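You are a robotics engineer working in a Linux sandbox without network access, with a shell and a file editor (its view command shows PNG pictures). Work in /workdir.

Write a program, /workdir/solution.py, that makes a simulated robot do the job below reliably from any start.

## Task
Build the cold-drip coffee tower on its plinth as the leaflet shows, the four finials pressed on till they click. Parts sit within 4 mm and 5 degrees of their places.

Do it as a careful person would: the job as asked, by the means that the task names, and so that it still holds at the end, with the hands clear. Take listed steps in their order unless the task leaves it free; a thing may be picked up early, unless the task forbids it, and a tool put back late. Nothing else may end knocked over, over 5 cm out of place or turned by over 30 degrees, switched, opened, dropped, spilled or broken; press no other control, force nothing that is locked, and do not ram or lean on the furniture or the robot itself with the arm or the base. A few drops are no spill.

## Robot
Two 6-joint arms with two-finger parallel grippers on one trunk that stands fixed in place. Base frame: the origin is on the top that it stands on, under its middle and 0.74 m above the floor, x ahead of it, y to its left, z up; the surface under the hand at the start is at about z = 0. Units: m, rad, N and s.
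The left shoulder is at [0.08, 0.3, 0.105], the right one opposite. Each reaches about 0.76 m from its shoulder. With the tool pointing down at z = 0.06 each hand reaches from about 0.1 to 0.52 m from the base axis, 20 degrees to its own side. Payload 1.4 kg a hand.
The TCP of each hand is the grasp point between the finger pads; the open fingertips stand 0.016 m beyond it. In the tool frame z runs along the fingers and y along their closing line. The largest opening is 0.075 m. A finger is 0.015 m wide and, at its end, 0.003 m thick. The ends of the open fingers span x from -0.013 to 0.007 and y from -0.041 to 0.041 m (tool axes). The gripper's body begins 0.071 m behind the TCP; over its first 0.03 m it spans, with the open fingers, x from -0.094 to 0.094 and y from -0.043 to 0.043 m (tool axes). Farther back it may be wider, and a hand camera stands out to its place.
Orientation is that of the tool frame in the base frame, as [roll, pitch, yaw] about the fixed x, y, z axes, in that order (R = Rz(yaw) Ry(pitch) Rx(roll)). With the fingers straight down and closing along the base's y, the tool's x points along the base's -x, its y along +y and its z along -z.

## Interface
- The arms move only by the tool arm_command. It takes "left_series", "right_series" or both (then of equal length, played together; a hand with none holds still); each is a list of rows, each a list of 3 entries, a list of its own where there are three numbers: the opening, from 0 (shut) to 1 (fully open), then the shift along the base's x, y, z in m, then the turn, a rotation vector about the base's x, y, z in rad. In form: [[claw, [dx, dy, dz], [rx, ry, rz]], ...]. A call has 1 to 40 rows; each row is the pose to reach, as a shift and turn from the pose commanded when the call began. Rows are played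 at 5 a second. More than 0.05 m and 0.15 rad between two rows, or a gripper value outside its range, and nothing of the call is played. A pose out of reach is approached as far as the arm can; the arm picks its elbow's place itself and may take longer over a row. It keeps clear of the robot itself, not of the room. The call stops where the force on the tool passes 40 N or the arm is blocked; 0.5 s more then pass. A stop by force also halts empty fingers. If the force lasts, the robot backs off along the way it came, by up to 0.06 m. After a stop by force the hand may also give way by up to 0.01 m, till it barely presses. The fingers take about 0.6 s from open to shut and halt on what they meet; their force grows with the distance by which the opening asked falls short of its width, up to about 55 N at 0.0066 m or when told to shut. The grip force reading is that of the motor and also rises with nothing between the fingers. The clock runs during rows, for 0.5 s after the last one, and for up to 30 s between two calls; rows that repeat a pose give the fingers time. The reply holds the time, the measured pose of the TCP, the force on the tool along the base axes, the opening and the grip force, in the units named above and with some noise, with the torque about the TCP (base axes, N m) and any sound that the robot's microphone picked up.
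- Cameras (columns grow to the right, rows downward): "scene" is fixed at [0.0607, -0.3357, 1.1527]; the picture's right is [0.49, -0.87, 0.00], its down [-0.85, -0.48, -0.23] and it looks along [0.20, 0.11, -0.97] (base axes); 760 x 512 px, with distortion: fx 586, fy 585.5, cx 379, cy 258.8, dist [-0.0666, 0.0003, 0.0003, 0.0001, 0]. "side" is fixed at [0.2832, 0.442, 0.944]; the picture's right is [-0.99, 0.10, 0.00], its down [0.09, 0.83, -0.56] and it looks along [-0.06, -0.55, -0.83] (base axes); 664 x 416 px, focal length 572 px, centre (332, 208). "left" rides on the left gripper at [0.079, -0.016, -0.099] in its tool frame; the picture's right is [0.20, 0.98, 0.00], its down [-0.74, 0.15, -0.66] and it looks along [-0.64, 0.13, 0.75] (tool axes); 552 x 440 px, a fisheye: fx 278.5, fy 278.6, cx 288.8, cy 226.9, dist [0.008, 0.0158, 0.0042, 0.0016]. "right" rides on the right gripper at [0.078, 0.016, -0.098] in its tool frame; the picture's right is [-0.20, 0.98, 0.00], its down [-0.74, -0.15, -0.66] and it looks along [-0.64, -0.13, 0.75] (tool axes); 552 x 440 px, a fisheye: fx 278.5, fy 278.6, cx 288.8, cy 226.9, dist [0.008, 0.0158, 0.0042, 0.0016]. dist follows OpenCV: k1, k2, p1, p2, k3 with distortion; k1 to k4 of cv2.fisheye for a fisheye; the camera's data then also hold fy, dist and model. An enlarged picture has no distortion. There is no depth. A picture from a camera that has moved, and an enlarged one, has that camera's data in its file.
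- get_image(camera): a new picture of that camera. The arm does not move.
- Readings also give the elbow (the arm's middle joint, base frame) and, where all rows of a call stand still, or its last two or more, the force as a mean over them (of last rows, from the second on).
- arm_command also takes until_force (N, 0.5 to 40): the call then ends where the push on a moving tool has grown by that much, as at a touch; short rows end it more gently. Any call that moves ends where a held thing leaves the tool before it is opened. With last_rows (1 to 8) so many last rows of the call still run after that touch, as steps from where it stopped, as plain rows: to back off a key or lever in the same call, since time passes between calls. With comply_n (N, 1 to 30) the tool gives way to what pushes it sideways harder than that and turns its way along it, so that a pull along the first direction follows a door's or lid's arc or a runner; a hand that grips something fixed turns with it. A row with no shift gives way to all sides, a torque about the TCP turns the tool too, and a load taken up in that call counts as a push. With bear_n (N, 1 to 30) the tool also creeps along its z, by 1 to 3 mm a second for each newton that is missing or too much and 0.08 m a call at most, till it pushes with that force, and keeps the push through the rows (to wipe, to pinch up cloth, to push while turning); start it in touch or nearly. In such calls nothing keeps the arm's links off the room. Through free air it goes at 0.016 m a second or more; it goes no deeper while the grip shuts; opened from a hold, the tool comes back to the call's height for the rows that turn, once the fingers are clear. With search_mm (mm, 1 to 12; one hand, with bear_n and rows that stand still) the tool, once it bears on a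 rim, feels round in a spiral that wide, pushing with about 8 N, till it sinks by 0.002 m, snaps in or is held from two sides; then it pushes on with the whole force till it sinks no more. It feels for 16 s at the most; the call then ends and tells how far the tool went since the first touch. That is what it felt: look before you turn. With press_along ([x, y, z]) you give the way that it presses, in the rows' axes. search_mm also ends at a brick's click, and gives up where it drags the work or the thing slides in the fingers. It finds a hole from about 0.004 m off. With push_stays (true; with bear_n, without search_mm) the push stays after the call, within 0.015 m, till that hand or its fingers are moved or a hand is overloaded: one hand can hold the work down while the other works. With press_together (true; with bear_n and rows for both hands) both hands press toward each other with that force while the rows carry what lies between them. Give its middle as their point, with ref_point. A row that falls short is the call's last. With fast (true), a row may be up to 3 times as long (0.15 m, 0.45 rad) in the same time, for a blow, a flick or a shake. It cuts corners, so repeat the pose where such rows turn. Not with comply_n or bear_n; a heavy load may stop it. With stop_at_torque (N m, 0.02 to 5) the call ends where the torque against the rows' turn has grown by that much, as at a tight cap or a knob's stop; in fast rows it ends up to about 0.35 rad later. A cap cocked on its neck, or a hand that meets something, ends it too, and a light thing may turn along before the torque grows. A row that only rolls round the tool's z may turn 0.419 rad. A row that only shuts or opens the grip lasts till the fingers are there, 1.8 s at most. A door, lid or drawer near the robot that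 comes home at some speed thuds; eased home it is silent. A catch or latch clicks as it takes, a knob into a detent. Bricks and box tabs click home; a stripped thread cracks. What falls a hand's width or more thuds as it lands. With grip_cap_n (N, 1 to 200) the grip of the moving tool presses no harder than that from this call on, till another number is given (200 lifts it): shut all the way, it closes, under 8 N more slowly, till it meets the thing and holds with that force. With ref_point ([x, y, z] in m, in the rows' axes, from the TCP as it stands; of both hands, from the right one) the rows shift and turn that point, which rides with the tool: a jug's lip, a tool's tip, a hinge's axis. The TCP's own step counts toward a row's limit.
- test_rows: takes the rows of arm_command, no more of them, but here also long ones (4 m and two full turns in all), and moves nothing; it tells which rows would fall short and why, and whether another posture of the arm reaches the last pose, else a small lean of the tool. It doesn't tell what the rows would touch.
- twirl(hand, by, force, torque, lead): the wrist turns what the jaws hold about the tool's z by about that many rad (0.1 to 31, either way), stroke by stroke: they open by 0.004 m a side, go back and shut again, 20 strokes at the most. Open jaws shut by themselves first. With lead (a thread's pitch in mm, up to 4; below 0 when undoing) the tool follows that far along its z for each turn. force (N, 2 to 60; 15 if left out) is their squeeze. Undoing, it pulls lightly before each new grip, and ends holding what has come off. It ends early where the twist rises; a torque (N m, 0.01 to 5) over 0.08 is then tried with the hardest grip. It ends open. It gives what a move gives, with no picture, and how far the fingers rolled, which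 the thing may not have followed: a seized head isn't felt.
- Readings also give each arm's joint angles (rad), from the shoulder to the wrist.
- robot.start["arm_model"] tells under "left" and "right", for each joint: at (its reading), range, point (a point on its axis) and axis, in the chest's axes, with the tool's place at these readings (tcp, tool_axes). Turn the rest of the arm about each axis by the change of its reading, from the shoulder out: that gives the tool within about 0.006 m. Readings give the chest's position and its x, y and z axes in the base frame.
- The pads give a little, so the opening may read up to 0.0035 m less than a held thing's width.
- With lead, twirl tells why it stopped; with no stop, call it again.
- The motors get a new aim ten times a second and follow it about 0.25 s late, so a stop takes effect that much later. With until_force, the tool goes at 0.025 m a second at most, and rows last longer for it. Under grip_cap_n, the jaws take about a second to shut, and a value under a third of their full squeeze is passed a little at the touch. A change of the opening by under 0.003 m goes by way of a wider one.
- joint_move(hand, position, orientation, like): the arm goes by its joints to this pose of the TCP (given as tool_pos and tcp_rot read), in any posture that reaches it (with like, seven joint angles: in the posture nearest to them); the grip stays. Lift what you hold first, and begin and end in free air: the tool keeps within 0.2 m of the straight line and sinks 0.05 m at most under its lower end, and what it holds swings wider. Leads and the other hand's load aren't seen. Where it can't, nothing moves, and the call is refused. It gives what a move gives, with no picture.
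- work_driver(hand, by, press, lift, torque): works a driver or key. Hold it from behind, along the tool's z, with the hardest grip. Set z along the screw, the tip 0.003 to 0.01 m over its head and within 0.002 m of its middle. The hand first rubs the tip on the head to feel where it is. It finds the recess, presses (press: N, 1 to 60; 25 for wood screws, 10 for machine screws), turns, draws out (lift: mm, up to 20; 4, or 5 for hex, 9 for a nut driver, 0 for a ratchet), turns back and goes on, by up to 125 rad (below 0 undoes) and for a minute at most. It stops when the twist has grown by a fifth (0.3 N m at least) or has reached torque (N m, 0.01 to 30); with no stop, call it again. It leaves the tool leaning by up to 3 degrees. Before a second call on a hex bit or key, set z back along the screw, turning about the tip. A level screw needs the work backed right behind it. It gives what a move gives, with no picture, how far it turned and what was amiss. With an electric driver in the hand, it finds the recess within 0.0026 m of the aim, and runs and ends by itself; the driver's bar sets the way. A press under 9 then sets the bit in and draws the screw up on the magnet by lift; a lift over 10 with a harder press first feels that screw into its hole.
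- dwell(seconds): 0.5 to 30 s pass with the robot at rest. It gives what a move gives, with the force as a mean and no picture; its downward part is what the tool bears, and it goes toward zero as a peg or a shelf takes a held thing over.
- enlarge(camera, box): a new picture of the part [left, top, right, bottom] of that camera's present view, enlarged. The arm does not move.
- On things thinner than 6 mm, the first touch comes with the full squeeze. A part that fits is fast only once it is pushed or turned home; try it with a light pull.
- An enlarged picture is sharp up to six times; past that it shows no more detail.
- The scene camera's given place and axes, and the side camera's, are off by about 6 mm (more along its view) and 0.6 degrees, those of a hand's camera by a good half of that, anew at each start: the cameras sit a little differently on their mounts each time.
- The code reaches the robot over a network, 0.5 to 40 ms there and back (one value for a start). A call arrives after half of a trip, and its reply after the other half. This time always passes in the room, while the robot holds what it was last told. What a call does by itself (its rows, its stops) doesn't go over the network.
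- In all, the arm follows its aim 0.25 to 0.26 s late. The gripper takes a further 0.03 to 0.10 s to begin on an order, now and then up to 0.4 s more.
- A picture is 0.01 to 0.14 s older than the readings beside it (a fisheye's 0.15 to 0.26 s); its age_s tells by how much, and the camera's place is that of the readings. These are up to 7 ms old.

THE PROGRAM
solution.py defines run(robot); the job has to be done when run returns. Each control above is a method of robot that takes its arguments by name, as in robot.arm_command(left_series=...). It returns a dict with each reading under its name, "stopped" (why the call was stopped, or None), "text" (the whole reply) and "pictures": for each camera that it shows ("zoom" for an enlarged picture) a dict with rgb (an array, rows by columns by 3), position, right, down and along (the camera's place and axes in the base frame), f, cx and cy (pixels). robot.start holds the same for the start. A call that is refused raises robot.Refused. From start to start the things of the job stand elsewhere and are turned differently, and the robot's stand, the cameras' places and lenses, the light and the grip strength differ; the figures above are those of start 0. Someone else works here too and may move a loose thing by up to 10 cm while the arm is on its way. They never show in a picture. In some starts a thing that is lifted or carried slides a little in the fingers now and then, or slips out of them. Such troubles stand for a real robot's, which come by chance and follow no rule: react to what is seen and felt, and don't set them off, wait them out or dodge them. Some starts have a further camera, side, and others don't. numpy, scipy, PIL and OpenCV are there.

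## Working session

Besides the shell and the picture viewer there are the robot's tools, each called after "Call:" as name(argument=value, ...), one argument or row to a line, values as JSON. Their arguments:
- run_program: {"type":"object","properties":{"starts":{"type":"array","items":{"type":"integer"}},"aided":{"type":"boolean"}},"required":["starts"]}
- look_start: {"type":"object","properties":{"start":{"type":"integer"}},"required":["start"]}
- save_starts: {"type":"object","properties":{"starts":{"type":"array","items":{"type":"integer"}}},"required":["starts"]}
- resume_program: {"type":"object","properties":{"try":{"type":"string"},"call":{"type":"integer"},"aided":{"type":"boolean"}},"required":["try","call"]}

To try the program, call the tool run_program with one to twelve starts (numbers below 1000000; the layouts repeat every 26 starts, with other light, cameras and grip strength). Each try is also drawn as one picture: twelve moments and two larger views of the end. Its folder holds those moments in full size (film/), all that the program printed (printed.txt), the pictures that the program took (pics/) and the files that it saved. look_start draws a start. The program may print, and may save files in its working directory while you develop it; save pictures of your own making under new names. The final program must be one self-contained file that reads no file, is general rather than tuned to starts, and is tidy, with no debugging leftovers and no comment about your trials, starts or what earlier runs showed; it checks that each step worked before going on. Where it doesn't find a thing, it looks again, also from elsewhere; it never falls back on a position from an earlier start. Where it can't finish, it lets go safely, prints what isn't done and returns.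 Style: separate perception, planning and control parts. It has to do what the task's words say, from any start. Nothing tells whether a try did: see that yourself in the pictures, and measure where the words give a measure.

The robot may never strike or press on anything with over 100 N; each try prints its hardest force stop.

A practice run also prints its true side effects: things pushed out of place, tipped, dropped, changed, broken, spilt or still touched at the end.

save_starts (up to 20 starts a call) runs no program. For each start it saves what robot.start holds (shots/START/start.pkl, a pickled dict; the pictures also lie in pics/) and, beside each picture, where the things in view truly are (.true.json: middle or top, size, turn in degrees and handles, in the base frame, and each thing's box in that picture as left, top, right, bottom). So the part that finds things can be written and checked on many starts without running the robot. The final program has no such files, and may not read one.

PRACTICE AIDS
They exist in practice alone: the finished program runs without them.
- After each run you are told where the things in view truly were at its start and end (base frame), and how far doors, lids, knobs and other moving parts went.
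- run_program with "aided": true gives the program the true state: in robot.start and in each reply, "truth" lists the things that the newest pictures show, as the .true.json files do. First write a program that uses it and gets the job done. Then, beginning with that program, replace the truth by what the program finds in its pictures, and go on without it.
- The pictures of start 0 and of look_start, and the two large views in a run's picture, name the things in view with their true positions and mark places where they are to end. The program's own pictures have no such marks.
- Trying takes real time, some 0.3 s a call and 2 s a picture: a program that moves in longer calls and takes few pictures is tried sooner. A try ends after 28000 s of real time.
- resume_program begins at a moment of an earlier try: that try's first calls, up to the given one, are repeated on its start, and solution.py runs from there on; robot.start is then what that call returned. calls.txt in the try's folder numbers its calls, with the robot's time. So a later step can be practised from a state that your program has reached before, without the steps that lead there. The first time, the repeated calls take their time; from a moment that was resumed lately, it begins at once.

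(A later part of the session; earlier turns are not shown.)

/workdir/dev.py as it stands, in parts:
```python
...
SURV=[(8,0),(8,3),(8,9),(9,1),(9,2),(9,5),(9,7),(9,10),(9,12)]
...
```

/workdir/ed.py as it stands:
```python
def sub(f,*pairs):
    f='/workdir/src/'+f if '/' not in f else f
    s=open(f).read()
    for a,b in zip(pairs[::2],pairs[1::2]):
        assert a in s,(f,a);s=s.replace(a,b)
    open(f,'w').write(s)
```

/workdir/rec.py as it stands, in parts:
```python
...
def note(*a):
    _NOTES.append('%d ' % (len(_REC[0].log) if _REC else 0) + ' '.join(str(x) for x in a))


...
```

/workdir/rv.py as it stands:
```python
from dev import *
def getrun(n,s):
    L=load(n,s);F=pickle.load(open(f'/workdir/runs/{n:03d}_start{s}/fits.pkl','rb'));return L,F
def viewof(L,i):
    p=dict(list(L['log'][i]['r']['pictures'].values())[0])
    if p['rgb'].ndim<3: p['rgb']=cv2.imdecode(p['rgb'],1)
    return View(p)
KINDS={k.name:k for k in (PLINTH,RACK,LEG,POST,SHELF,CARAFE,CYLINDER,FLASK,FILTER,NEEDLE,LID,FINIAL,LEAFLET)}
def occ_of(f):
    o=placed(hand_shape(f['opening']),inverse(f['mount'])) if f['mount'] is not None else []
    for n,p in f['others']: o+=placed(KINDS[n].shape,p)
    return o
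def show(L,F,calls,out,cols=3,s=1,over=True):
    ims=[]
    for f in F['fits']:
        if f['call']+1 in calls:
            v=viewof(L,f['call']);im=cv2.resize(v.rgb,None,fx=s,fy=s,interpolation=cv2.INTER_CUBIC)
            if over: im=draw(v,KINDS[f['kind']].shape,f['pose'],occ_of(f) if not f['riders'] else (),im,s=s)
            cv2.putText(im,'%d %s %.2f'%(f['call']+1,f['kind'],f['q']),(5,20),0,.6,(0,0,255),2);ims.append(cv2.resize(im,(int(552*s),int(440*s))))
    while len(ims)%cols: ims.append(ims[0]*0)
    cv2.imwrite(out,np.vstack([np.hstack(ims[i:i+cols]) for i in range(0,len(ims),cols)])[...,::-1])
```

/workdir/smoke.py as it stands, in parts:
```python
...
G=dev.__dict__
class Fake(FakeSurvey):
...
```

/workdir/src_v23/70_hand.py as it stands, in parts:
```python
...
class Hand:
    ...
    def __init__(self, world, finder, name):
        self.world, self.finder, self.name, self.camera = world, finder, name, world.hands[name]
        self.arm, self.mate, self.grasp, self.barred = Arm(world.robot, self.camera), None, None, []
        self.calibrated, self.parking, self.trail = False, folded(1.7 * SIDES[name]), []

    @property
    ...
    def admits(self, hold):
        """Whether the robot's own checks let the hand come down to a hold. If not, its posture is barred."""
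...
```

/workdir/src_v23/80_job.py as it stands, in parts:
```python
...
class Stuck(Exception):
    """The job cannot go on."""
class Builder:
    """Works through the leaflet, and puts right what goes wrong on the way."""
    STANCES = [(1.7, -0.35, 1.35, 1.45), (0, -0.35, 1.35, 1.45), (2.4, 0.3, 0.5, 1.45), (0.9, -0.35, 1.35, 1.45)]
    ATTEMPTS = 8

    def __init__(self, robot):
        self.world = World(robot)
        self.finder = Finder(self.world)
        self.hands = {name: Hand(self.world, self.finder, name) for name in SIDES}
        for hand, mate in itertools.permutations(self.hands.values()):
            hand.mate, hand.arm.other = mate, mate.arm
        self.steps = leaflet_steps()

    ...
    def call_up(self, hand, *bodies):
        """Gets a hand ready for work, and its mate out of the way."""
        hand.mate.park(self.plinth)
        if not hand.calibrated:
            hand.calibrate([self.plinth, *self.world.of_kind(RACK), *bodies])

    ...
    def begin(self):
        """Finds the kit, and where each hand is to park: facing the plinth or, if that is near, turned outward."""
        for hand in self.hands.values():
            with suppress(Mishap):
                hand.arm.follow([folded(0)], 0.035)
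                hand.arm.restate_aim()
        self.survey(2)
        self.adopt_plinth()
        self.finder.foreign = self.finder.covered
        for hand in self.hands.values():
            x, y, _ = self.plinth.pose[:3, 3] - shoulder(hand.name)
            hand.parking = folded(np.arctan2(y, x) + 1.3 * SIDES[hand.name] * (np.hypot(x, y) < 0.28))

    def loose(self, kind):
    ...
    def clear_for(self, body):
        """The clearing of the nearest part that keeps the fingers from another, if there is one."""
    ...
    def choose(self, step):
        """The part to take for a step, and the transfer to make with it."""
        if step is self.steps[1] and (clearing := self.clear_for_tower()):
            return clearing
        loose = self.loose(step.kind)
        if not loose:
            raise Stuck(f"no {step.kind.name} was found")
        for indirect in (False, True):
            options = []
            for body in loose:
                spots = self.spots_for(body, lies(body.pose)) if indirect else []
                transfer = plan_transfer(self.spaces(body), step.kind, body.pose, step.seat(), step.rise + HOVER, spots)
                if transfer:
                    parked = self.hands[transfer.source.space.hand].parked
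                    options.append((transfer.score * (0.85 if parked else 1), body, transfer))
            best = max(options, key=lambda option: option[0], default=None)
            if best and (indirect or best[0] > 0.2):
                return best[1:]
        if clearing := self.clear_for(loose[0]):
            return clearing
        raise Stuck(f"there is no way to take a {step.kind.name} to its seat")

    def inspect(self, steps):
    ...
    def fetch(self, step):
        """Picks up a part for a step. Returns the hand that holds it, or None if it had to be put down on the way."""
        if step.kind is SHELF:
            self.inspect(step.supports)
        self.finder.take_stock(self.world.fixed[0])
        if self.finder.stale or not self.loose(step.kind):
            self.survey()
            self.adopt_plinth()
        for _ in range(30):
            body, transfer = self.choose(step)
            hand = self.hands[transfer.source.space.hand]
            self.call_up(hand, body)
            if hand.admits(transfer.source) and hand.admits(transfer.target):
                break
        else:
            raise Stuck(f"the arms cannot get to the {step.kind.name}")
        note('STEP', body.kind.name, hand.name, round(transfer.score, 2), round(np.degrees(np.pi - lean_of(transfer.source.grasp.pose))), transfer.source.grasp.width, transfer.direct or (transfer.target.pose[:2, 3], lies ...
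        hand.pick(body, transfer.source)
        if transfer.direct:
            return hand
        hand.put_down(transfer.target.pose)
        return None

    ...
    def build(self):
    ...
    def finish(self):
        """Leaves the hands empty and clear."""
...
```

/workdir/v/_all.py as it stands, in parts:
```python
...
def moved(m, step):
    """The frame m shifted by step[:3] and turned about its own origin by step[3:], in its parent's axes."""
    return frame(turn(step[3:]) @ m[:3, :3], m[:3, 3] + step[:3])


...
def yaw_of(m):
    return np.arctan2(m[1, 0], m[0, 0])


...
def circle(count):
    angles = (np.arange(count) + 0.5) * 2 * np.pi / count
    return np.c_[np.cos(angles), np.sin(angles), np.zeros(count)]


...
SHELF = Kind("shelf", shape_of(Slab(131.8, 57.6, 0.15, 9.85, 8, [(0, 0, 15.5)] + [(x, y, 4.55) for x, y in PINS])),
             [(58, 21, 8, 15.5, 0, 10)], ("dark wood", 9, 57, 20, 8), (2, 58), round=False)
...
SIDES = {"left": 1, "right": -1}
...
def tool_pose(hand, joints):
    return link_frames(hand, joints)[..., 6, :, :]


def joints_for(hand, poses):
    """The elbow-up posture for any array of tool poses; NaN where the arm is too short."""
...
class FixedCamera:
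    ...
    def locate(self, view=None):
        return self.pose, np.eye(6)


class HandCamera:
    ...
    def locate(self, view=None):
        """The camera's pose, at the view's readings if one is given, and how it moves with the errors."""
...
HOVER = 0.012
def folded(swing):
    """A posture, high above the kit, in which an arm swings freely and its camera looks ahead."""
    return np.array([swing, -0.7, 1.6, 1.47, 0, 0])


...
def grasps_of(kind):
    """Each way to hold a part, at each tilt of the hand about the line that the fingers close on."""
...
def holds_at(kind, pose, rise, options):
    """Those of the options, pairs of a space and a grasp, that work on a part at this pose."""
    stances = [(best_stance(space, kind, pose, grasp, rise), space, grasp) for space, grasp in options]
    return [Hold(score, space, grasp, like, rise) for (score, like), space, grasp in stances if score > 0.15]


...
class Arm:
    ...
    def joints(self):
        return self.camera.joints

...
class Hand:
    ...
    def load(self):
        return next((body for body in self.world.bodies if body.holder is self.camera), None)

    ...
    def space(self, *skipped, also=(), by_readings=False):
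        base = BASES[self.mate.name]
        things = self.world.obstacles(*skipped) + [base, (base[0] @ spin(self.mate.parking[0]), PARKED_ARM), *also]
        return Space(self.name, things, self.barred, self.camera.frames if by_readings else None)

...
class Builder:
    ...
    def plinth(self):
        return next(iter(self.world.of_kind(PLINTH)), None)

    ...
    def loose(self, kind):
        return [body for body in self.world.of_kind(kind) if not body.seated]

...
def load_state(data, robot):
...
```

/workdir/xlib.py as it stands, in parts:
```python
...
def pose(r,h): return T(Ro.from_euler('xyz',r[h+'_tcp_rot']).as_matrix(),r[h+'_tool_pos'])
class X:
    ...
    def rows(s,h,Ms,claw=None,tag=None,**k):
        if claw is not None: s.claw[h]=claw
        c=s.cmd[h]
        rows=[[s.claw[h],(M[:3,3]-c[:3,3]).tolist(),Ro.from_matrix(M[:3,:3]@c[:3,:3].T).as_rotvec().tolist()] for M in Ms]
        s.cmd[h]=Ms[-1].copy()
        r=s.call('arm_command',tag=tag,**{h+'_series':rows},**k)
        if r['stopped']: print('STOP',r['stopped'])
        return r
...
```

```bash
cd /workdir && cat > m26.py <<'E'
from rv import *
import sys
class R: pass
b=load_state(open('runs/023_start158/state_13_663.bin','rb').read(),R());w=b.world
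print('plinth',b.plinth.pose[:3,3].round(3), np.degrees(yaw_of(b.plinth.pose)).round())
for h in b.hands.values(): print(h.name,h.parking.round(2),h.arm.joints.round(2),h.barred)
body=b.loose(SHELF)[0];print(body.pose[:3,3].round(3),np.degrees(yaw_of(body.pose)).round())
for name,h in b.hands.items():
    old=h.mate.parking
    for sw in (old[0],)+tuple(np.array([1.7,0.8,0,-0.8])*SIDES[h.mate.name]):
        h.mate.parking=folded(sw)
        hs=holds_at(SHELF,body.pose,2*HOVER,itertools.product([h.space(body)],grasps_of(SHELF)))
        hs.sort(key=lambda x:-x.score)
        print(name,'mate swing',round(sw,2),len(hs),[(round(x.score,2),joints_for(name,x.pose@x.grasp.pose).round(2).tolist()) for x in hs[:4]])
    h.mate.parking=old
E
time python m26.py
```

```text
plinth [ 0.252 -0.311  0.   ] 90.0
left [-1.26 -0.7   1.6   1.47  0.    0.  ] [-1.25 -0.7   1.6   1.46  0.01  0.01] []
right [-1.37 -0.7   1.6   1.47  0.    0.  ] [ 0.25 -0.63  1.84  1.28  0.03  0.06] []
[ 0.037 -0.167  0.   ] 1.0
left mate swing -1.37 1 [(np.float64(0.23), [-1.35, 0.86, 1.2, 1.2, 0.51, -1.33])]
left mate swing -1.7 0 []
left mate swing -0.8 2 [(np.float64(0.25), [-1.4, 0.8, 1.23, 1.17, 0.34, -1.4]), (np.float64(0.23), [-1.35, 0.86, 1.2, 1.2, 0.51, -1.33])]
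left mate swing -0.0 2 [(np.float64(0.25), [-1.4, 0.8, 1.23, 1.17, 0.34, -1.4]), (np.float64(0.23), [-1.35, 0.86, 1.2, 1.2, 0.51, -1.33])]
left mate swing 0.8 0 []
right mate swing -1.26 0 []
right mate swing 1.7 0 []
right mate swing 0.8 0 []
right mate swing 0.0 0 []
right mate swing -0.8 0 []
real	0m3.362s
user	0m3.067s
sys	0m0.112s
```

```bash
cd /workdir && python - <<'E'
from ed import sub
sub('src/70_hand.py',
"""        self.calibrated, self.parking, self.trail = False, folded(1.7 * SIDES[name]), []
""",
"""        self.calibrated, self.trail = False, []
        self.parking = self.usual_parking = folded(1.7 * SIDES[name])
""")
sub('src/80_job.py',
"""    ATTEMPTS = 8
""","""    OTHER_PARKING_SWINGS = (0, 0.8, 1.7)
    ATTEMPTS = 8
""",
"""            hand.parking = folded(np.arctan2(y, x) + 1.3 * SIDES[hand.name] * (np.hypot(x, y) < 0.28))
""","""            swing = np.arctan2(y, x) + 1.3 * SIDES[hand.name] * (np.hypot(x, y) < 0.28)
            hand.parking = hand.usual_parking = folded(swing)
""",
'''        """The part to take for a step, and the transfer to make with it."""
''','''        """The part to take for a step with the transfer to make with it, or None."""
''',
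"""        if clearing := self.clear_for(loose[0]):
            return clearing
        raise Stuck(f"there is no way to take a {step.kind.name} to its seat")
""",'''        return self.clear_for(loose[0])

    def parkings(self):
        """Has the hands park as usual, and then each time elsewhere, in case the idle arm is in its mate's way."""
        for hand in self.hands.values():
            hand.parking = hand.usual_parking
        yield
        for swing in self.OTHER_PARKING_SWINGS:
            note('  repark', swing)
            for hand in self.hands.values():
                hand.parking, hand.barred = folded(swing * SIDES[hand.name]), []
            yield

    def assign(self, step):
        """A hand that is ready for a step, the part that it is to take, and a transfer that the robot admits."""
        for _ in self.parkings():
            for body, transfer in itertools.islice(iter(lambda: self.choose(step), None), 30):
                hand = self.hands[transfer.source.space.hand]
                self.call_up(hand, body)
                if hand.admits(transfer.source) and hand.admits(transfer.target):
                    return hand, body, transfer
        raise Stuck(f"there is no way to take a {step.kind.name} to its seat")
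''',
"""        for _ in range(30):
            body, transfer = self.choose(step)
            hand = self.hands[transfer.source.space.hand]
            self.call_up(hand, body)
            if hand.admits(transfer.source) and hand.admits(transfer.target):
                break
        else:
            raise Stuck(f"the arms cannot get to the {step.kind.name}")
""","""        hand, body, transfer = self.assign(step)
""")
E
cat build.sh; cat dev.py | head -20
cat > m27.py <<'E'
from smoke import *
r,n=SURV[0]
R=Fake(r,n);G['_REC'][:]=[R];G['_NOTES'].clear();G['note_fit']=G['note_state']=lambda *a:None
b=R.b=load_state(open('runs/023_start158/state_13_663.bin','rb').read(),R)
for h,H in b.hands.items():
    H.usual_parking=H.parking;R.aim[h]=H.arm.aim;R.q[h]=H.arm.joints.copy()
G['fit_pose']=fake_fit;b.world.clutter=[]
def zoom(c,*a):
    R.pics+=1;v=copy.copy(c.lens)
    if c.name in SIDES: v.told_pose=tool_pose(c.name,c.joints)@c.told_mount
    return v
b.world.zoom=zoom;b.finder.take_stock=lambda c:None
def test_rows(**k):
    (key,rows),=k.items();h=key.split('_')[0]
    P=moved(R.aim[h],np.r_[rows[-1][1],rows[-1][2]])
    if h=='left' and R.q['right'][0]<-1 and P[0,3]<.12 and P[1,3]<-.1 and P[2,3]<.1: return {'text':'would fall short: other arm'}
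    return {'text':'ok'}
R.test_rows=test_rows
t=time.time()
try: b.build()
except Exception: print(traceback.format_exc()[-600:])
b.finish()
print(sum(s.body is not None for s in b.steps),len(b.steps),R.calls,round(time.time()-t))
for x in G['_NOTES']:
    if any(k in x for k in ('STEP','MISHAP','repark','barred')): print(x[:150])
E
./build.sh rec.py e7.py; time python m27.py
```

```text
#!/bin/bash
# usage: build.sh [extra.py]  -> solution.py
cd /workdir; python3 - "$@" <<'P'
import glob,sys
fs=sorted(glob.glob('src/*.py'))+sys.argv[1:]
open('solution.py','w').write('\n\n\n'.join(open(f).read().strip('\n') for f in fs)+'\n')
P
python3 -m py_compile solution.py && wc -l solution.py
import glob,pickle,sys,time,os,json
os.environ.setdefault('OMP_NUM_THREADS','1')
_src=''.join(open(f).read()+'\n\n' for f in sorted(glob.glob('/workdir/src/*.py')))
_src+=open('/workdir/rec.py').read()
open('/workdir/v/_all.py','w').write(_src)
exec(compile(_src,'/workdir/v/_all.py','exec'))
from mont import mont
import xlib as xl
np.set_printoptions(precision=4,suppress=True,linewidth=200)
def load(n,s='*'): return pickle.load(open(sorted(glob.glob(f'/workdir/runs/{n:03d}_start{s}/log.pkl'))[0],'rb'))
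def pics(L,pre=''):
    return [(l['tag'],list(l['r']['pictures'].values())[0],l) for l in L['log'] if l['tag'] and l['tag'].startswith(pre) and l['r'].get('pictures')]
def draw(view,shape,pose,occ=(),im=None,col=(255,0,0),s=2,crop=False):
    if im is None: im=cv2.resize(view.rgb,None,fx=s,fy=s,interpolation=cv2.INTER_CUBIC)
    l=outline_of(view,shape,pose,occ)
    for u in (l.pixels+0.5)*s-0.5: cv2.circle(im,tuple(np.rint(u*8).astype(int).tolist()),8,col,-1,cv2.LINE_AA,3)
    if crop and len(l.pixels):
        a=np.maximum(l.pixels.min(0)*s-25,0).astype(int);b=(l.pixels.max(0)*s+25).astype(int);im=im[a[1]:b[1],a[0]:b[0]]
    return im
def cov_world(C,sig):
2679 solution.py
21 21 153 33
0 STEP shelf right 0.13 0 0.053 (array([ 0.276, -0.563]), np.False_) 
13 STEP shelf right 0.56 36 0.053 True 
29 STEP finial right 0.7 30 0.019 True 
45 STEP finial right 0.68 36 0.019 True 
61 STEP finial right 0.6 42 0.019 True 
80 STEP finial right 0.71 36 0.019 True 
97 STEP water flask right 0.7 42 0.057 True 
112 STEP valve needle right 0.84 56 0.008 True 
129 STEP lid right 0.58 48 0.022 True 
real	0m33.528s
user	0m32.053s
sys	0m1.405s
```

```bash
cd /workdir && sed -n 500,520p runs/023_start158/notes.txt | cut -c1-170; grep -n -i "shelf" runs/023_start158/notes.txt | head -20 | cut -c1-170; tail -45 runs/023_start158/calls.txt | cut -c1-110
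```

```text
656   home? 0.2 False
660     see ri shelf 0.80 219 [-0.   1.  -0.2] [0. 0. 2.]
661     see ri brass post 0.83 269 [-1.4 -0.2  1.4] [ 0. -3.  0.]
662     see le shelf 0.77 254 [-0.1 -0.1 -0.1] [-2. -1. -2.]
662     see le wooden leg 0.93 155 [ 0.1 -0.9 -0.3] [ 1.  3. -0.]
662     see le brass post 0.80 269 [ 0.7  0.4 -0.6] [-3. 16.  0.]
662   placed [True, True] [0.3 0.3 0.5] 0.2
663     see ri brass post 0.77 269 [-0.4  0.2  1.1] [ 4. -5.  0.]
664     see si brass post 0.85 272 [-0.1 -0.1  0.1] [-4.  2. -0.]
665     see si brass post 0.80 271 [-0.4 -0.1  0.5] [-5.  3. -0.]
666     see si brass post 0.75 230 [ 0.2  0.5 -0.3] [-2.  2. -0.]
667     see si brass post 0.85 271 [ 0.5  0.  -0.4] [-3.  4. -0.]
675     see le plinth 0.54 694 [-20.4 -18.2  13.6] [-31.   4.  17.]
679     see le plinth 0.49 735 [-3.8  9.5  4.6] [-6. 16. -8.]
683     see le plinth 0.46 561 [-2.9 15.8  4.6] [-12.  27. -23.]
687     see le plinth 0.75 378 [-4.2  1.3  6. ] [ 3. 25.  5.]
691     see le plinth 0.51 604 [1.4 5.9 3.4] [-5. -8. -3.]
693   test left hand would fall short: row 18, 19, 20, 21, 22, 23, 24, 25 (row 18: the arm would meet the other arm; short by 0.022 m and 0.087 rad; no clear posture reac
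693   barred left [-1.39  0.88  1.1   1.17  0.52 -1.27]
693 Traceback (most recent call last):
  File "solution.py", line 2650, in run
1:38 survey scene {'shelf': 1, 'carafe': 1, 'coffee cylinder': 1, 'lid': 1, 'finial': 2}
239:366 STEP shelf right 0.63 8 0.053 True 
240:369     see ri shelf 0.94 419 [-0.9 -0.1  0.4] [ 2. -1.  1.]
241:371     see ri shelf 0.94 406 [-0.2 -0.   0.3] [ 1.  1. -1.]
242:373     see ri shelf 0.94 389 [0.1 0.  0.2] [-0.  0. -1.]
245:376   grip shelf 0.0522 51.7
246:377     see ri shelf* 0.92 390 [ 0.1 -0.1  0.4] [2. 2. 4.]
247:379     see ri shelf* 0.90 390 [ 0.  -0.   0.1] [-2.  1.  2.]
248:383     see ri shelf* 0.93 390 [-0.  0.  0.] [-0. -0. -1.]
250:386     see ri shelf* 0.90 390 [-0.  0.  0.] [-1.  0. -1.]
261:389     see le shelf* 0.93 366 [-0.9 -0.7  0.1] [ 5. -3.  3.]
273:401     see ri shelf* 0.89 345 [ 0.2  0.1 -0.2] [-3.  4. -1.]
279:403     see le shelf* 0.93 327 [-1.  -0.4  0.3] [ 3. -7.  4.]
283:408     see ri shelf 0.93 367 [ 0.2  0.  -0.4] [ 0.  4. -0.]
288:409     see le shelf 0.94 351 [-0.5 -0.4  0.2] [ 4. -4.  1.]
290:410     see ri shelf 0.92 366 [-0.4  0.1 -0.1] [ 0.  5. -1.]
300:430     see ri shelf 0.96 357 [ 0.7 -0.6 -0.1] [-1. -1. -1.]
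302:433     see ri shelf 0.92 318 [-0.3  0.2  0.1] [ 0. -1. -1.]
303:434     see le shelf 0.93 314 [-0.  -0.2  0.1] [ 3. -2.  2.]
313:443     see ri shelf 0.82 346 [ 0.5 -0.  -0.3] [-0. -0. -2.]
656 709.5 s enlarge
657 710.9 s arm_command
658 712.2 s arm_command
659 715.0 s arm_command
660 715.0 s enlarge
661 715.3 s enlarge
662 715.9 s enlarge
663 716.3 s enlarge
664 716.6 s enlarge
665 716.8 s enlarge
666 717.0 s enlarge
667 717.1 s enlarge
668 717.3 s get_image
669 721.7 s test_rows
670 725.8 s arm_command
671 725.9 s enlarge
672 726.1 s test_rows
673 726.2 s test_rows
674 729.9 s arm_command
675 729.9 s enlarge
676 730.4 s test_rows
677 730.4 s test_rows
678 732.8 s arm_command
679 732.8 s enlarge
680 733.3 s test_rows
681 733.3 s test_rows
682 735.3 s arm_command
683 735.3 s enlarge
684 735.8 s test_rows
685 735.9 s test_rows
686 738.4 s arm_command
687 738.5 s enlarge
688 738.8 s test_rows
689 738.8 s test_rows
690 741.0 s arm_command
691 741.0 s enlarge
692 741.5 s enlarge
693 741.6 s test_rows
694 743.5 s test_rows
695 749.4 s arm_command
696 753.0 s arm_command
697 753.0 s test_rows
698 754.9 s arm_command
699 755.0 s get_image
700 755.0 s get_image
```

View /workdir/runs/023_start158/film.png

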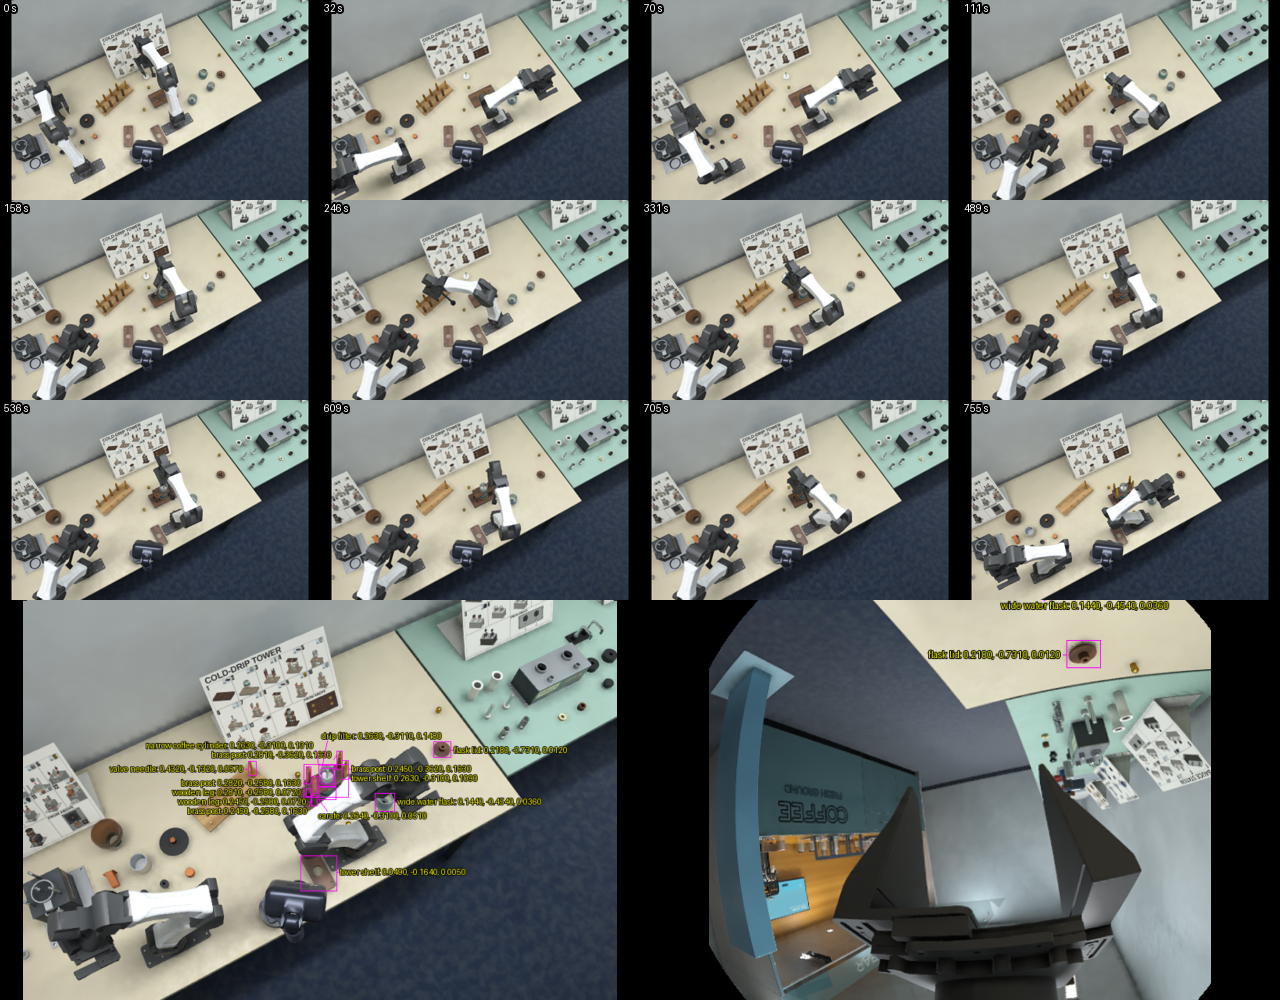

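```bash
cd /workdir && cat src/46_find.py | sed -n 1,216p | grep -n "clutter" ; grep -n "clutter" src/44_world.py; cat > m28.py <<'E'
from rv import *
class R: pass
b=load_state(open('runs/023_start158/state_13_663.bin','rb').read(),R());w=b.world
body=b.loose(SHELF)[0]
for p,bl in w.clutter:
    if np.linalg.norm(p[:2,3]-body.pose[:2,3])<.2: print(p[:3,3].round(3),bl.round(3).tolist())
print(len(w.clutter))
for x in w.bodies:
    if not x.seated: print(x.kind.name,x.pose[:3,3].round(3))
h=b.hands['right'];cl=w.clutter
w.clutter=[]
hs=holds_at(SHELF,body.pose,2*HOVER,itertools.product([h.space(body)],grasps_of(SHELF)))
print([(round(x.score,2),joints_for('right',x.pose@x.grasp.pose).round(2).tolist(),(x.pose@x.grasp.pose)[:3,3].round(3)) for x in hs])
E
python m28.py; sed -n 1,216p src/46_find.py | sed -n 95,216p
```

```text
148:        """Adds a thing, in place of any clutter that it was taken for."""
150:        world.clutter = [(pose, blocks) for pose, blocks in world.clutter
211:        clutter = self.world.clutter = []
212:        while depth.max() > 0.008 and len(clutter) < 60:
215:            clutter.append((shift(*top.GRID[cell], 0), np.array([drum(radius + 0.004, 0, 0.02 + 2 * radius)])))
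8:        self.robot, self.belief, self.bodies, self.clutter = robot, Belief(), [], []
18:                if body not in skipped and not body.holder] + self.clutter
[-0.045 -0.101  0.   ] [[0.0, 0.0, 0.037, 0.0, 0.0, 0.086]]
[ 0.003 -0.101  0.   ] [[0.0, 0.0, 0.034, 0.0, 0.0, 0.08]]
[ 0.042 -0.083  0.   ] [[0.0, 0.0, 0.019, 0.0, 0.0, 0.05]]
40
plinth [ 0.252 -0.311  0.   ]
leaflet [ 0.527 -0.322 -0.008]
rack [ 0.388 -0.032 -0.   ]
valve needle [ 0.421 -0.132  0.01 ]
water flask [ 0.134 -0.456  0.   ]
finial [ 0.226 -0.162 -0.   ]
finial [ 0.345 -0.808 -0.   ]
shelf [ 0.037 -0.167  0.   ]
lid [ 0.211 -0.732 -0.   ]
finial [ 0.351 -0.259 -0.   ]
finial [ 0.345 -0.808 -0.   ]
[(np.float64(0.5), [1.92, -0.25, 2.48, 0.91, 0.0, 0.33], array([-0.002, -0.17 ,  0.018])), (np.float64(0.33), [1.97, -0.41, 2.56, 0.86, 0.05, 0.38], array([-0.002, -0.171,  0.019])), (np.float64(0.16), [2.04, -0.58, 2.64, 0.82, 0.12, 0.44], array([-0.002, -0.172,  0.019])), (np.float64(0.28), [2.34, 0.09, 2.4, 1.03, 0.37, -0.74], array([ 0.034, -0.146,  0.018])), (np.float64(0.29), [2.25, -0.08, 2.46, 0.98, 0.27, -0.88], array([ 0.035, -0.146,  0.019])), (np.float64(0.17), [2.13, -0.22, 2.5, 0.95, 0.15, -1.02], array([ 0.037, -0.146,  0.019])), (np.float64(0.26), [2.51, 0.14, 2.35, 1.08, 0.3, -0.58], array([ 0.002, -0.168,  0.018])), (np.float64(0.44), [2.44, -0.03, 2.42, 1.02, 0.23, -0.68], array([ 0.004, -0.168,  0.019])), (np.float64(0.45), [2.34, -0.2, 2.49, 0.98, 0.13, -0.81], array([ 0.005, -0.168,  0.019])), (np.float64(0.32), [2.2, -0.35, 2.54, 0.94, 0.0, -0.95], array([ 0.007, -0.168,  0.018])), (np.float64(0.17), [2.07, -0.44, 2.58, 0.94, -0.12, -1.08], array([ 0.008, -0.168,  0.019])), (np.float64(0.45), [2.49, 0.02, 2.37, 1.03, 0.21, -0.64], array([-0.012, -0.168,  0.019])), (np.float64(0.79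), [2.4, -0.15, 2.45, 0.97, 0.12, -0.75], array([-0.011, -0.168,  0.019])), (np.float64(0.64), [2.28, -0.3, 2.52, 0.93, 0.0, -0.87], array([-0.009, -0.168,  0.018])), (np.float64(0.46), [2.16, -0.41, 2.56, 0.92, -0.12, -0.99], array([-0.008, -0.168,  0.019])), (np.float64(0.28), [2.01, -0.49, 2.59, 0.92, -0.25, -1.12], array([-0.006, -0.168,  0.019])), (np.float64(0.29), [1.51, 0.29, 2.18, 1.2, 0.04, -0.06], array([ 0.076, -0.164,  0.018])), (np.float64(0.42), [1.5, 0.1, 2.29, 1.1, 0.03, -0.07], array([ 0.077, -0.165,  0.019])), (np.float64(0.17), [1.92, -0.3, 2.5, 1.1, 0.39, 1.94], array([ 0.031, -0.146,  0.019]))]
        world, groups, suspects = self.world, [], []
        hidden = top.shadow_of(self._arm_clouds(camera)) | self.foreign
        for spot in top.strays(kind, hidden | top.shadow_of(self._thing_clouds()), 5) if kind.toppled else ():
            slides, twist = ((0.012, 0.005), 0.08) if kind.slender else ((0.005, 0.005), 0.2)
            groups.append([fallen(spot, rest, slides, twist) for rest in kind.rests(2 if kind.slender else 10)])
        if camera.name not in SIDES:
            groups += [[guess] for guess in self._outline_guesses(camera, kind, place, hidden)]
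        parts = [body for body in world.bodies if body.kind.round]
        for group in groups:
            _, fit, view = self._best_fit(camera, [(kind, kind.shape, *guess) for guess in group], 0.012)
            note('  fallen?', camera.name, kind.name, fit and (kind.middle(camera.locate(view)[0] @ fit.pose).round(3), round(np.degrees(lean_of(camera.locate(view)[0] @ fit.pose))), round(fit.quality, 2), len(fit.points)))
            if fit and fit.quality > least_quality:
                pose = camera.locate(view)[0] @ fit.pose
                if not self._taken(kind.middle(pose), parts):
                    body = Body(world.belief, kind, pose, variances([0.03, 0.03, 0.006], [0.15] * 3))
                    world.absorb(fit, *world.sighting(camera, body, view))
                    suspects.append((fit.quality, body))
        return [body for _, body in sorted(suspects, key=lambda suspect: -suspect[0])]

    def _outline_guesses(self, camera, kind, centre, hidden):
        """The poses at rest round a centre at which most of a part's outline lies on unexplained edges."""
        world = self.world
        cells = TopView.GRID[(np.linalg.norm(TopView.GRID - centre[:2], axis=2) < self.FALL_RANGE) & ~hidden]
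        back = inverse(camera.locate()[0])
        view = world.zoom(camera, apply(back, centre + self.FALL_RANGE * circle(16)), 0.02)
        if not view or not len(cells):
            return []
        outlines = [outline_of(view, body.kind.shape, world.sighting(camera, body)[0]) for body in world.bodies]
        pixel = np.linalg.norm(apply(back, centre)) / view.focal[0]
        view.ignore(np.concatenate([line.pixels for line in outlines]), int(0.0012 / pixel) + 1)
        cells, rests = np.c_[cells, floor_under(cells, world.bodies)], kind.rests(72) + kind.leanings(36)
        scores = sweep_pose(view, kind.shape, [back @ frame(pos=centre) @ rest for rest in rests],
                            (cells - centre) @ back[:3, :3].T, int(0.002 / pixel) + 1)
        guesses, axes = [], np.array([rest[:3, 2] for rest in rests])
        for _ in range(6):
            rest, cell = np.unravel_index(scores.argmax(), scores.shape)
            guesses.append(fallen(frame(pos=cells[cell]), rests[rest], (0.003, 0.003), 0.04))
            scores[np.ix_(np.abs(axes @ axes[rest]) > 0.95, np.linalg.norm(cells - cells[cell], axis=1) < 0.016)] = 0
        return guesses

    def examine(self, suspect, confirm):
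        """Keeps a suspect as the lost part if it is confirmed, and otherwise remembers it as a false lead."""
        kind, pose = suspect.kind, suspect.pose
        if kind in self.missing() and not any(alike(kind, pose, lead) for other, lead in self.refuted if other is kind):
            self.world.bodies.append(suspect)
            confirmed = confirm(suspect)
            self.world.forget(suspect)
            if confirmed:
                self._add(suspect)
            else:
                self.refuted.append((kind, pose))

    def _add(self, body):
        """Adds a thing, in place of any clutter that it was taken for."""
        world, thing = self.world, [(body.pose, body.kind.bulk)]
        world.clutter = [(pose, blocks) for pose, blocks in world.clutter
                         if block_distances(pose[None, :3, 3], thing) > body.kind.radius]
        world.bodies.append(body)
        return body

    def _add_leaflet(self, camera, view):
        """The leaflet leans behind the plinth, on the side away from the robot."""
        plinth, back = self.world.of_kind(PLINTH)[0].pose, inverse(camera.locate(view)[0])
        away = spin(np.copysign(np.pi / 2, plinth[:2, 1] @ plinth[:2, 3]))
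        axes = block_diag(back[:3, :3], back[:3, :3])
        pose = back @ plinth @ away @ frame(rot_y(LEAFLET_LEAN), (0.26, 0, 0))
        for slide, twist in ((0.04, 0.1), (0.01, 0.02)):
            spread = axes @ variances([slide, slide, 0.004, 0.005, 0.005, twist]) @ axes.T
            fit = fit_pose(view, LEAFLET.shape, pose, spread)
            pose = fit.pose
        if fit.quality > 0.6:
            self.world.bodies.append(Body(self.world.belief, LEAFLET, inverse(back) @ pose, on_table(0.005, 0.01)))

    def lose(self, body):
        """Forgets a thing that is not where it was, and with the rack all that stood on it."""
        rods = [rod for rod in self.world.bodies if rod.peg is not None and body.kind is RACK]
        self.stale, self.last_loss = True, body.kind.middle(self.world.placing(body)[0]) * [1, 1, 0]
        if body.kind is RACK:
            self.pegs = [(rod.kind, rod.peg) for rod in rods]
        else:
            self.lost[body] = self.last_loss
        self.world.forget(body, *rods)

    def take_stock(self, camera):
        """Loses the things whose places on the table a new picture shows to be empty."""
        world = self.world
        top = TopView(world.picture(camera), camera.locate()[0])
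        self.bare = self.bare | top.bare()
        for body in [body for body in world.bodies if body.kind.patch and not body.seated and not body.holder]:
            if not lies(body.pose) and top.lacks(body.kind, body.pose) and world.in_sight(camera, body):
                if not world.look(camera, body, upsets=[body.drift(0.01)]):
                    note('  vanished', body.kind.name)
                    self.lose(body)

    def _thing_clouds(self):
        things = STAND + [(self.world.placing(body)[0], body.kind.blocks) for body in self.world.bodies]
        return [apply(pose, corners_of([block])) for pose, blocks in things for block in blocks]

    def _arm_clouds(self, camera):
        """Rings round the arms' balls, as this camera sees them."""
        eye, clouds = camera.locate()[0], []
        for hand in self.world.hands.values():
            for centre, radius in zip(*robot_balls(hand.frames(hand.joints), hand_balls(hand.name, hand.opening))):
                if (distance := np.linalg.norm(centre - eye[:3, 3])) > radius + 0.02:
                    clouds.append(centre + circle(8) @ eye[:3, :3].T * (radius + 0.003 + 0.02 * distance))
        return clouds

    def _map(self, top, camera):
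        """Notes where the table is bare, and where something covers it that is neither the robot nor a known thing."""
        clear_view = top.seen & ~top.shadow_of(self._arm_clouds(camera))
        self.bare = top.bare() | self.bare & ~clear_view
        self.covered = (self.covered | clear_view) & ~self.bare & ~top.shadow_of(self._thing_clouds())
        other, wide = self.covered.astype(np.uint8), cv2.getStructuringElement(cv2.MORPH_ELLIPSE, (45, 45))
        beyond = cv2.dilate(cv2.morphologyEx(other | ~top.seen, cv2.MORPH_OPEN, wide), np.ones((9, 9)))
        depth = cv2.distanceTransform(other, cv2.DIST_L2, 5) * top.CELL * (beyond == 0)
        depth *= np.min([np.linalg.norm(top.GRID - shoulder(hand)[:2], axis=2) for hand in SIDES], axis=0) < 0.7
        clutter = self.world.clutter = []
        while depth.max() > 0.008 and len(clutter) < 60:
            cell = np.unravel_index(depth.argmax(), depth.shape)
            radius = depth[cell]
            clutter.append((shift(*top.GRID[cell], 0), np.array([drum(radius + 0.004, 0, 0.02 + 2 * radius)])))
            depth[np.linalg.norm(top.GRID - top.GRID[cell], axis=2) < 1.2 * radius + 0.006] = 0
```

```bash
cd /workdir && sed -n 1,94p src/46_find.py; grep -nE "survey|confirm|fallen|found" runs/023_start158/notes.txt | head -40 | cut -c1-150
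```

```text
# ---------------------------------------------------------------- perception: finding what is missing

def floor_under(spots, bodies):
    """The height of the table, or of the highest board, under each spot."""
    heights = np.zeros(len(spots))
    for body in (body for body in bodies if body.kind in (PLINTH, RACK, SHELF) and not body.holder):
        top = body.pose[2, 3] + body.kind.bulk[0, 5]
        over = block_distances(np.c_[spots, np.full(len(spots), top - 0.002)], [(body.pose, body.kind.bulk[:1])]) < 0
        heights = np.maximum(heights, top * over)
    return heights


def fallen(place, rest, slides, twist):
    """The pose and covariance of a part that rests at about this place, perhaps propped up by something."""
    lever = block_diag(place[:3, :3], place[:3, :3]) @ carried(rest[:3, 3])
    return place @ rest, lever @ variances(slides, [0.004, 0.1, 0.1, twist]) @ lever.T


def alike(kind, a, b):
    return np.linalg.norm(kind.middle(a) - kind.middle(b)) < 0.012 and a[:3, 2] @ b[:3, 2] > 0.95


class Finder:
    """Finds the kit's things in wide pictures, and maps the bare table and whatever else stands on it."""
    FALL_RANGE = 0.14

    def __init__(self, world):
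        self.world, self.pegs, self.stale, self.lost, self.refuted = world, ON_RACK, True, {}, []
        self.last_loss = None
        self.bare, self.covered, self.foreign = np.zeros((3,) + TopView.GRID.shape[:2], bool)

    def missing(self):
        return {kind: count - len(self.world.of_kind(kind)) for kind, count in STOCK.items()
                if len(self.world.of_kind(kind)) < count}

    def scan(self, camera, least_quality):
        """Adds the missing things that stand on the table. Returns the suspects for lost parts, the likeliest first."""
        world, suspects = self.world, []
        self.lost = {body: place for body, place in self.lost.items() if body.kind in self.missing()}
        view = world.picture(camera)
        top, self.stale = TopView(view, camera.locate(view)[0]), False
        for kind in STOCK:
            for spot in top.spots(kind, STOCK[kind] + 5) if kind.patch and kind in self.missing() else ():
                if kind in self.missing() and not self._taken(kind.middle(spot), world.bodies):
                    self._try_standing(camera, kind, spot, least_quality)
            if world.of_kind(PLINTH) and not world.of_kind(LEAFLET) and camera.name not in SIDES:
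                self._add_leaflet(camera, view)
        for body, place in self.lost.items():
            if body.kind in self.missing() and not body.holder and world.look(camera, body, upsets=[body.drift(0.004)]):
                self._add(body)
            if body.kind in self.missing():
                suspects += self._suspects(camera, top, body.kind, place, least_quality - 0.1 * (body.kind in GLASSES))
        if camera is world.fixed[0]:
            self._map(top, camera)
        return suspects

    @staticmethod
    def _taken(point, bodies):
        things = [(body.pose, body.kind.bulk) for body in bodies if not body.holder]
        return bool(things) and block_distances([point, point * [1, 1, 0.2]], things).min() < 0.003

    def _best_fit(self, camera, guesses, margin):
        """Looks closely at guesses (kind, shape, pose, covariance). Returns the best kind and fit, and the view."""
        world, fits = self.world, []
        points = np.concatenate([apply(pose, corners_of(kind.blocks)) for kind, _, pose, _ in guesses])
        view = world.zoom(camera, apply(inverse(camera.locate()[0]), points), margin)
        for kind, shape, pose, covariance in guesses if view else ():
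            back = inverse(camera.locate(view)[0])
            axes, prior = block_diag(back[:3, :3], back[:3, :3]), back @ pose
            fit = fit_pose(view, shape, prior, axes @ covariance @ axes.T, world.occluders(camera, view, kind, prior))
            if len(fit.points) > max(0.5 * len(outline_of(view, shape, prior).points), FEWEST_POINTS):
                fits.append((kind, fit, view))
        return max(fits, key=lambda found: found[1].quality, default=(None, None, None))

    def _try_standing(self, camera, kind, spot, least_quality):
        world, covariance = self.world, variances([0.006, 0.006, 0.005, 0.008, 0.008, 0.05 * (not kind.round)])
        if kind is RACK:
            shape = kind.shape + [solid for rod, peg in self.pegs for solid in placed(rod.shape, peg)]
            guesses = [(kind, shape, spot @ spin(angle), covariance) for angle in (0, np.pi)]
        else:
            guesses = [(rival, rival.shape, spot, covariance) for rival in (GLASSES if kind in GLASSES else [kind])]
        kind, fit, view = self._best_fit(camera, guesses, 0.025 if kind is RACK else 0.015)
        if kind in self.missing() and fit.quality > least_quality + 0.08 * (kind is FINIAL):
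            found = camera.locate(view)[0] @ fit.pose
            pose = frame(rot_z(yaw_of(found)), found[:3, 3] * [1, 1, 0])
            body = self._add(Body(world.belief, kind, pose, on_table(0.03, 0.1 * (not kind.round))))
            world.absorb(fit, *world.sighting(camera, body, view))
            for rod_kind, peg in self.pegs * (kind is RACK):
                rod = self._add(Body(world.belief, rod_kind, peg, np.eye(6)))
                world.rest_on(rod, body, body.pose @ peg, standing(0.0005))
                rod.peg = peg

    def _suspects(self, camera, top, kind, place, least_quality):
        """Fits of a fallen part: where something strange covers the table, and where its outline shows near a place."""
1:38 survey scene {'shelf': 1, 'carafe': 1, 'coffee cylinder': 1, 'lid': 1, 'finial': 2}
2:53 survey scene {'finial': 1}
3:55 survey side {}
6:68   fallen? scene finial (array([0.393, 0.47 , 0.012]), 74, 0.48, 100)
7:69   fallen? scene finial (array([0.331, 0.394, 0.012]), 88, 0.44, 89)
8:70   fallen? scene finial (array([0.342, 0.47 , 0.011]), 79, 0.27, 106)
9:71   fallen? scene finial (array([0.38 , 0.466, 0.012]), 85, 0.32, 89)
10:72   fallen? scene finial (array([0.457, 0.327, 0.013]), 14, 0.35, 82)
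11:73   fallen? scene finial (array([ 0.08 , -0.216,  0.009]), 88, 0.38, 87)
12:74   fallen? scene finial (array([ 0.029, -0.304,  0.009]), 85, 0.32, 79)
13:75   fallen? scene finial (array([ 0.032, -0.302,  0.009]), 89, 0.23, 86)
14:76   fallen? scene finial (array([ 0.028, -0.299,  0.012]), 7, 0.15, 61)
15:77   fallen? scene finial (array([ 0.043, -0.286,  0.01 ]), 81, 0.28, 89)
16:78   fallen? scene finial (array([ 0.029, -0.388,  0.01 ]), 89, 0.31, 84)
17:78 survey scene {'finial': 1}
19:90   fallen? scene finial (array([ 0.73 , -0.701,  0.012]), 85, 0.29, 89)
20:91   fallen? scene finial (array([ 0.731, -0.797,  0.009]), 87, 0.33, 89)
21:92   fallen? scene finial (array([ 0.729, -0.766,  0.013]), 87, 0.32, 88)
22:93   fallen? scene finial (array([0.73 , 0.268, 0.013]), 83, 0.28, 78)
23:94   fallen? scene finial (array([ 0.73 , -0.637,  0.012]), 91, 0.3, 86)
24:95   fallen? scene finial (array([ 0.08 , -0.215,  0.01 ]), 88, 0.37, 87)
25:96   fallen? scene finial (array([ 0.081, -0.216,  0.01 ]), 83, 0.3, 87)
26:97   fallen? scene finial (array([ 0.078, -0.212,  0.012]), 4, 0.31, 66)
27:98   fallen? scene finial (array([ 0.028, -0.278,  0.009]), 90, 0.22, 82)
28:99   fallen? scene finial (array([ 0.076, -0.212,  0.01 ]), 90, 0.29, 83)
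29:100   fallen? scene finial (array([ 0.031, -0.267,  0.008]), 88, 0.29, 83)
30:100 survey scene {'finial': 1}
31:102 survey side {}
```

```bash
cd /workdir && cat > m29.py <<'E'
from rv import *
import glob
class R: pass
# duplicates and clutter near the trunk in all recorded runs
for f in sorted(glob.glob('runs/02[123]_start*/state_01_*.bin')):
    b=load_state(open(f,'rb').read(),R());w=b.world
    fs=[x for x in w.bodies if x.kind.round and x.peg is None]
    dup=[(x.kind.name,x.pose[:2,3].round(2).tolist()) for x,y in itertools.combinations(fs,2) if np.linalg.norm(x.pose[:2,3]-y.pose[:2,3])<.015]
    near=[(p[:2,3]*1000).round().astype(int).tolist()+[int(bl[0,2]*1000)] for p,bl in w.clutter if np.linalg.norm(p[:2,3])<.24]
    print(f.split('/')[1][9:],f.split('_')[-1][:-4],'cam',w.fixed[0].locate()[0][:3,3].round(2),dup or '',near[:6])
E
python m29.py
```

```text
130 37 cam [ 0.02 -0.32  1.15]  []
131 29 cam [ 0.03 -0.13  1.13]  []
132 55 cam [-0.12 -0.05  1.18]  [[-90, -86, 27]]
133 32 cam [-0.01 -0.16  1.05]  [[-90, 70, 25]]
134 28 cam [ 0.07 -0.25  1.08]  []
135 34 cam [ 0.   -0.05  1.09]  []
137 28 cam [ 0.11 -0.29  1.19]  []
138 27 cam [ 0.1  -0.09  1.05]  [[-78, 214, 12]]
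139 28 cam [ 0.04 -0.25  1.05]  [[-183, 151, 29], [-153, 130, 27], [-120, 109, 26], [-90, 88, 25], [-111, 157, 20]]
140 30 cam [ 0.06 -0.11  1.08]  []
141 31 cam [ 0.06 -0.27  1.14]  []
148 34 cam [-0.08 -0.11  1.03]  [[-99, 64, 27], [-75, 37, 13]]
133 32 cam [-0.01 -0.16  1.05]  [[-90, 73, 25]]
137 28 cam [ 0.11 -0.29  1.19]  []
140 30 cam [ 0.06 -0.11  1.08]  []
142 30 cam [ 0.49 -0.39  1.23]  [[-99, 196, 37], [-81, 154, 18], [-78, -104, 16], [-72, -83, 13]]
143 33 cam [-0.15 -0.2   1.46]  []
144 30 cam [-0.12 -0.34  1.49]  [[-48, 91, 16]]
145 27 cam [ 0.49 -0.22  1.22]  [[-81, 118, 27], [-63, -227, 13]]
146 39 cam [ 0.07 -0.02  1.05]  [[-93, 196, 37], [-78, 151, 16]]
147 33 cam [-0.   -0.36  1.2 ]  [[-48, 88, 13]]
149 45 cam [-0.04 -0.04  1.08]  []
150 36 cam [ 0.16 -0.41  1.29]  [[216, 88, 21]]
151 41 cam [-0.08 -0.24  1.12]  [[-51, 85, 12]]
152 27 cam [ 0.02 -0.35  1.11]  []
153 33 cam [ 0.02 -0.32  1.13]  []
154 48 cam [-0.07 -0.01  1.1 ] [('finial', [0.37, -0.6])] [[-87, -113, 31]]
155 27 cam [ 0.07 -0.23  1.02]  []
156 36 cam [-0.02 -0.38  1.12]  [[-45, 94, 16]]
157 29 cam [-0.07 -0.12  1.11]  [[-111, 79, 40]]
158 55 cam [-0.29  0.02  1.49]  [[-45, -101, 36], [3, -101, 34], [42, -83, 19]]
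160 32 cam [-0.2  -0.18  1.37]  [[33, 169, 16], [33, 127, 14]]
161 28 cam [ 0.09 -0.31  1.46]  []
162 39 cam [-0.03 -0.11  1.09]  []
164 27 cam [ 0.07 -0.06  1.05]  []
165 29 cam [-0.   -0.25  1.04]  [[-129, 127, 31], [-99, 100, 27], [-168, 139, 18], [-153, 160, 14], [-108, 160, 13], [-78, 70, 13]]
```

```bash
cd /workdir; cat > m30.py <<'E'
from rv import *
import glob
ims=[]
for run,s in ((23,158),(23,165),(23,154),(22,142)):
    f=sorted(glob.glob(f'runs/0{run}_start{s}/pics/*scene*.png'))[0]
    j=json.load(open(f[:-4]+'.json'));im=cv2.imread(f)
    P=np.array(j['position']);Rr=np.array([j['right'],j['down'],j['along']])
    def px(p):
        q=Rr@(np.array(p)-P);return np.array([j['cx']+j['f']*q[0]/q[2],j['cy']+j['f']*q[1]/q[2]])
    for z in (0,.1,.2,.3,.4,.5): cv2.circle(im,tuple(px((0,0,z)).astype(int).tolist()),2,(0,0,255),-1)
    c=px((0,0,0)).astype(int);im=cv2.copyMakeBorder(im,130,130,130,130,0)[c[1]:c[1]+260,c[0]:c[0]+260]
    ims.append(cv2.resize(im,None,fx=1.5,fy=1.5));print(f,P.round(2))
cv2.imwrite('v/head.png',np.hstack(ims))
E
python m30.py
```

```text
runs/023_start158/pics/000_scene.png [-0.29  0.02  1.49]
runs/023_start165/pics/000_scene.png [-0.   -0.25  1.04]
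runs/023_start154/pics/000_scene.png [-0.07 -0.01  1.11]
runs/022_start142/pics/000_scene.png [ 0.49 -0.39  1.23]
```

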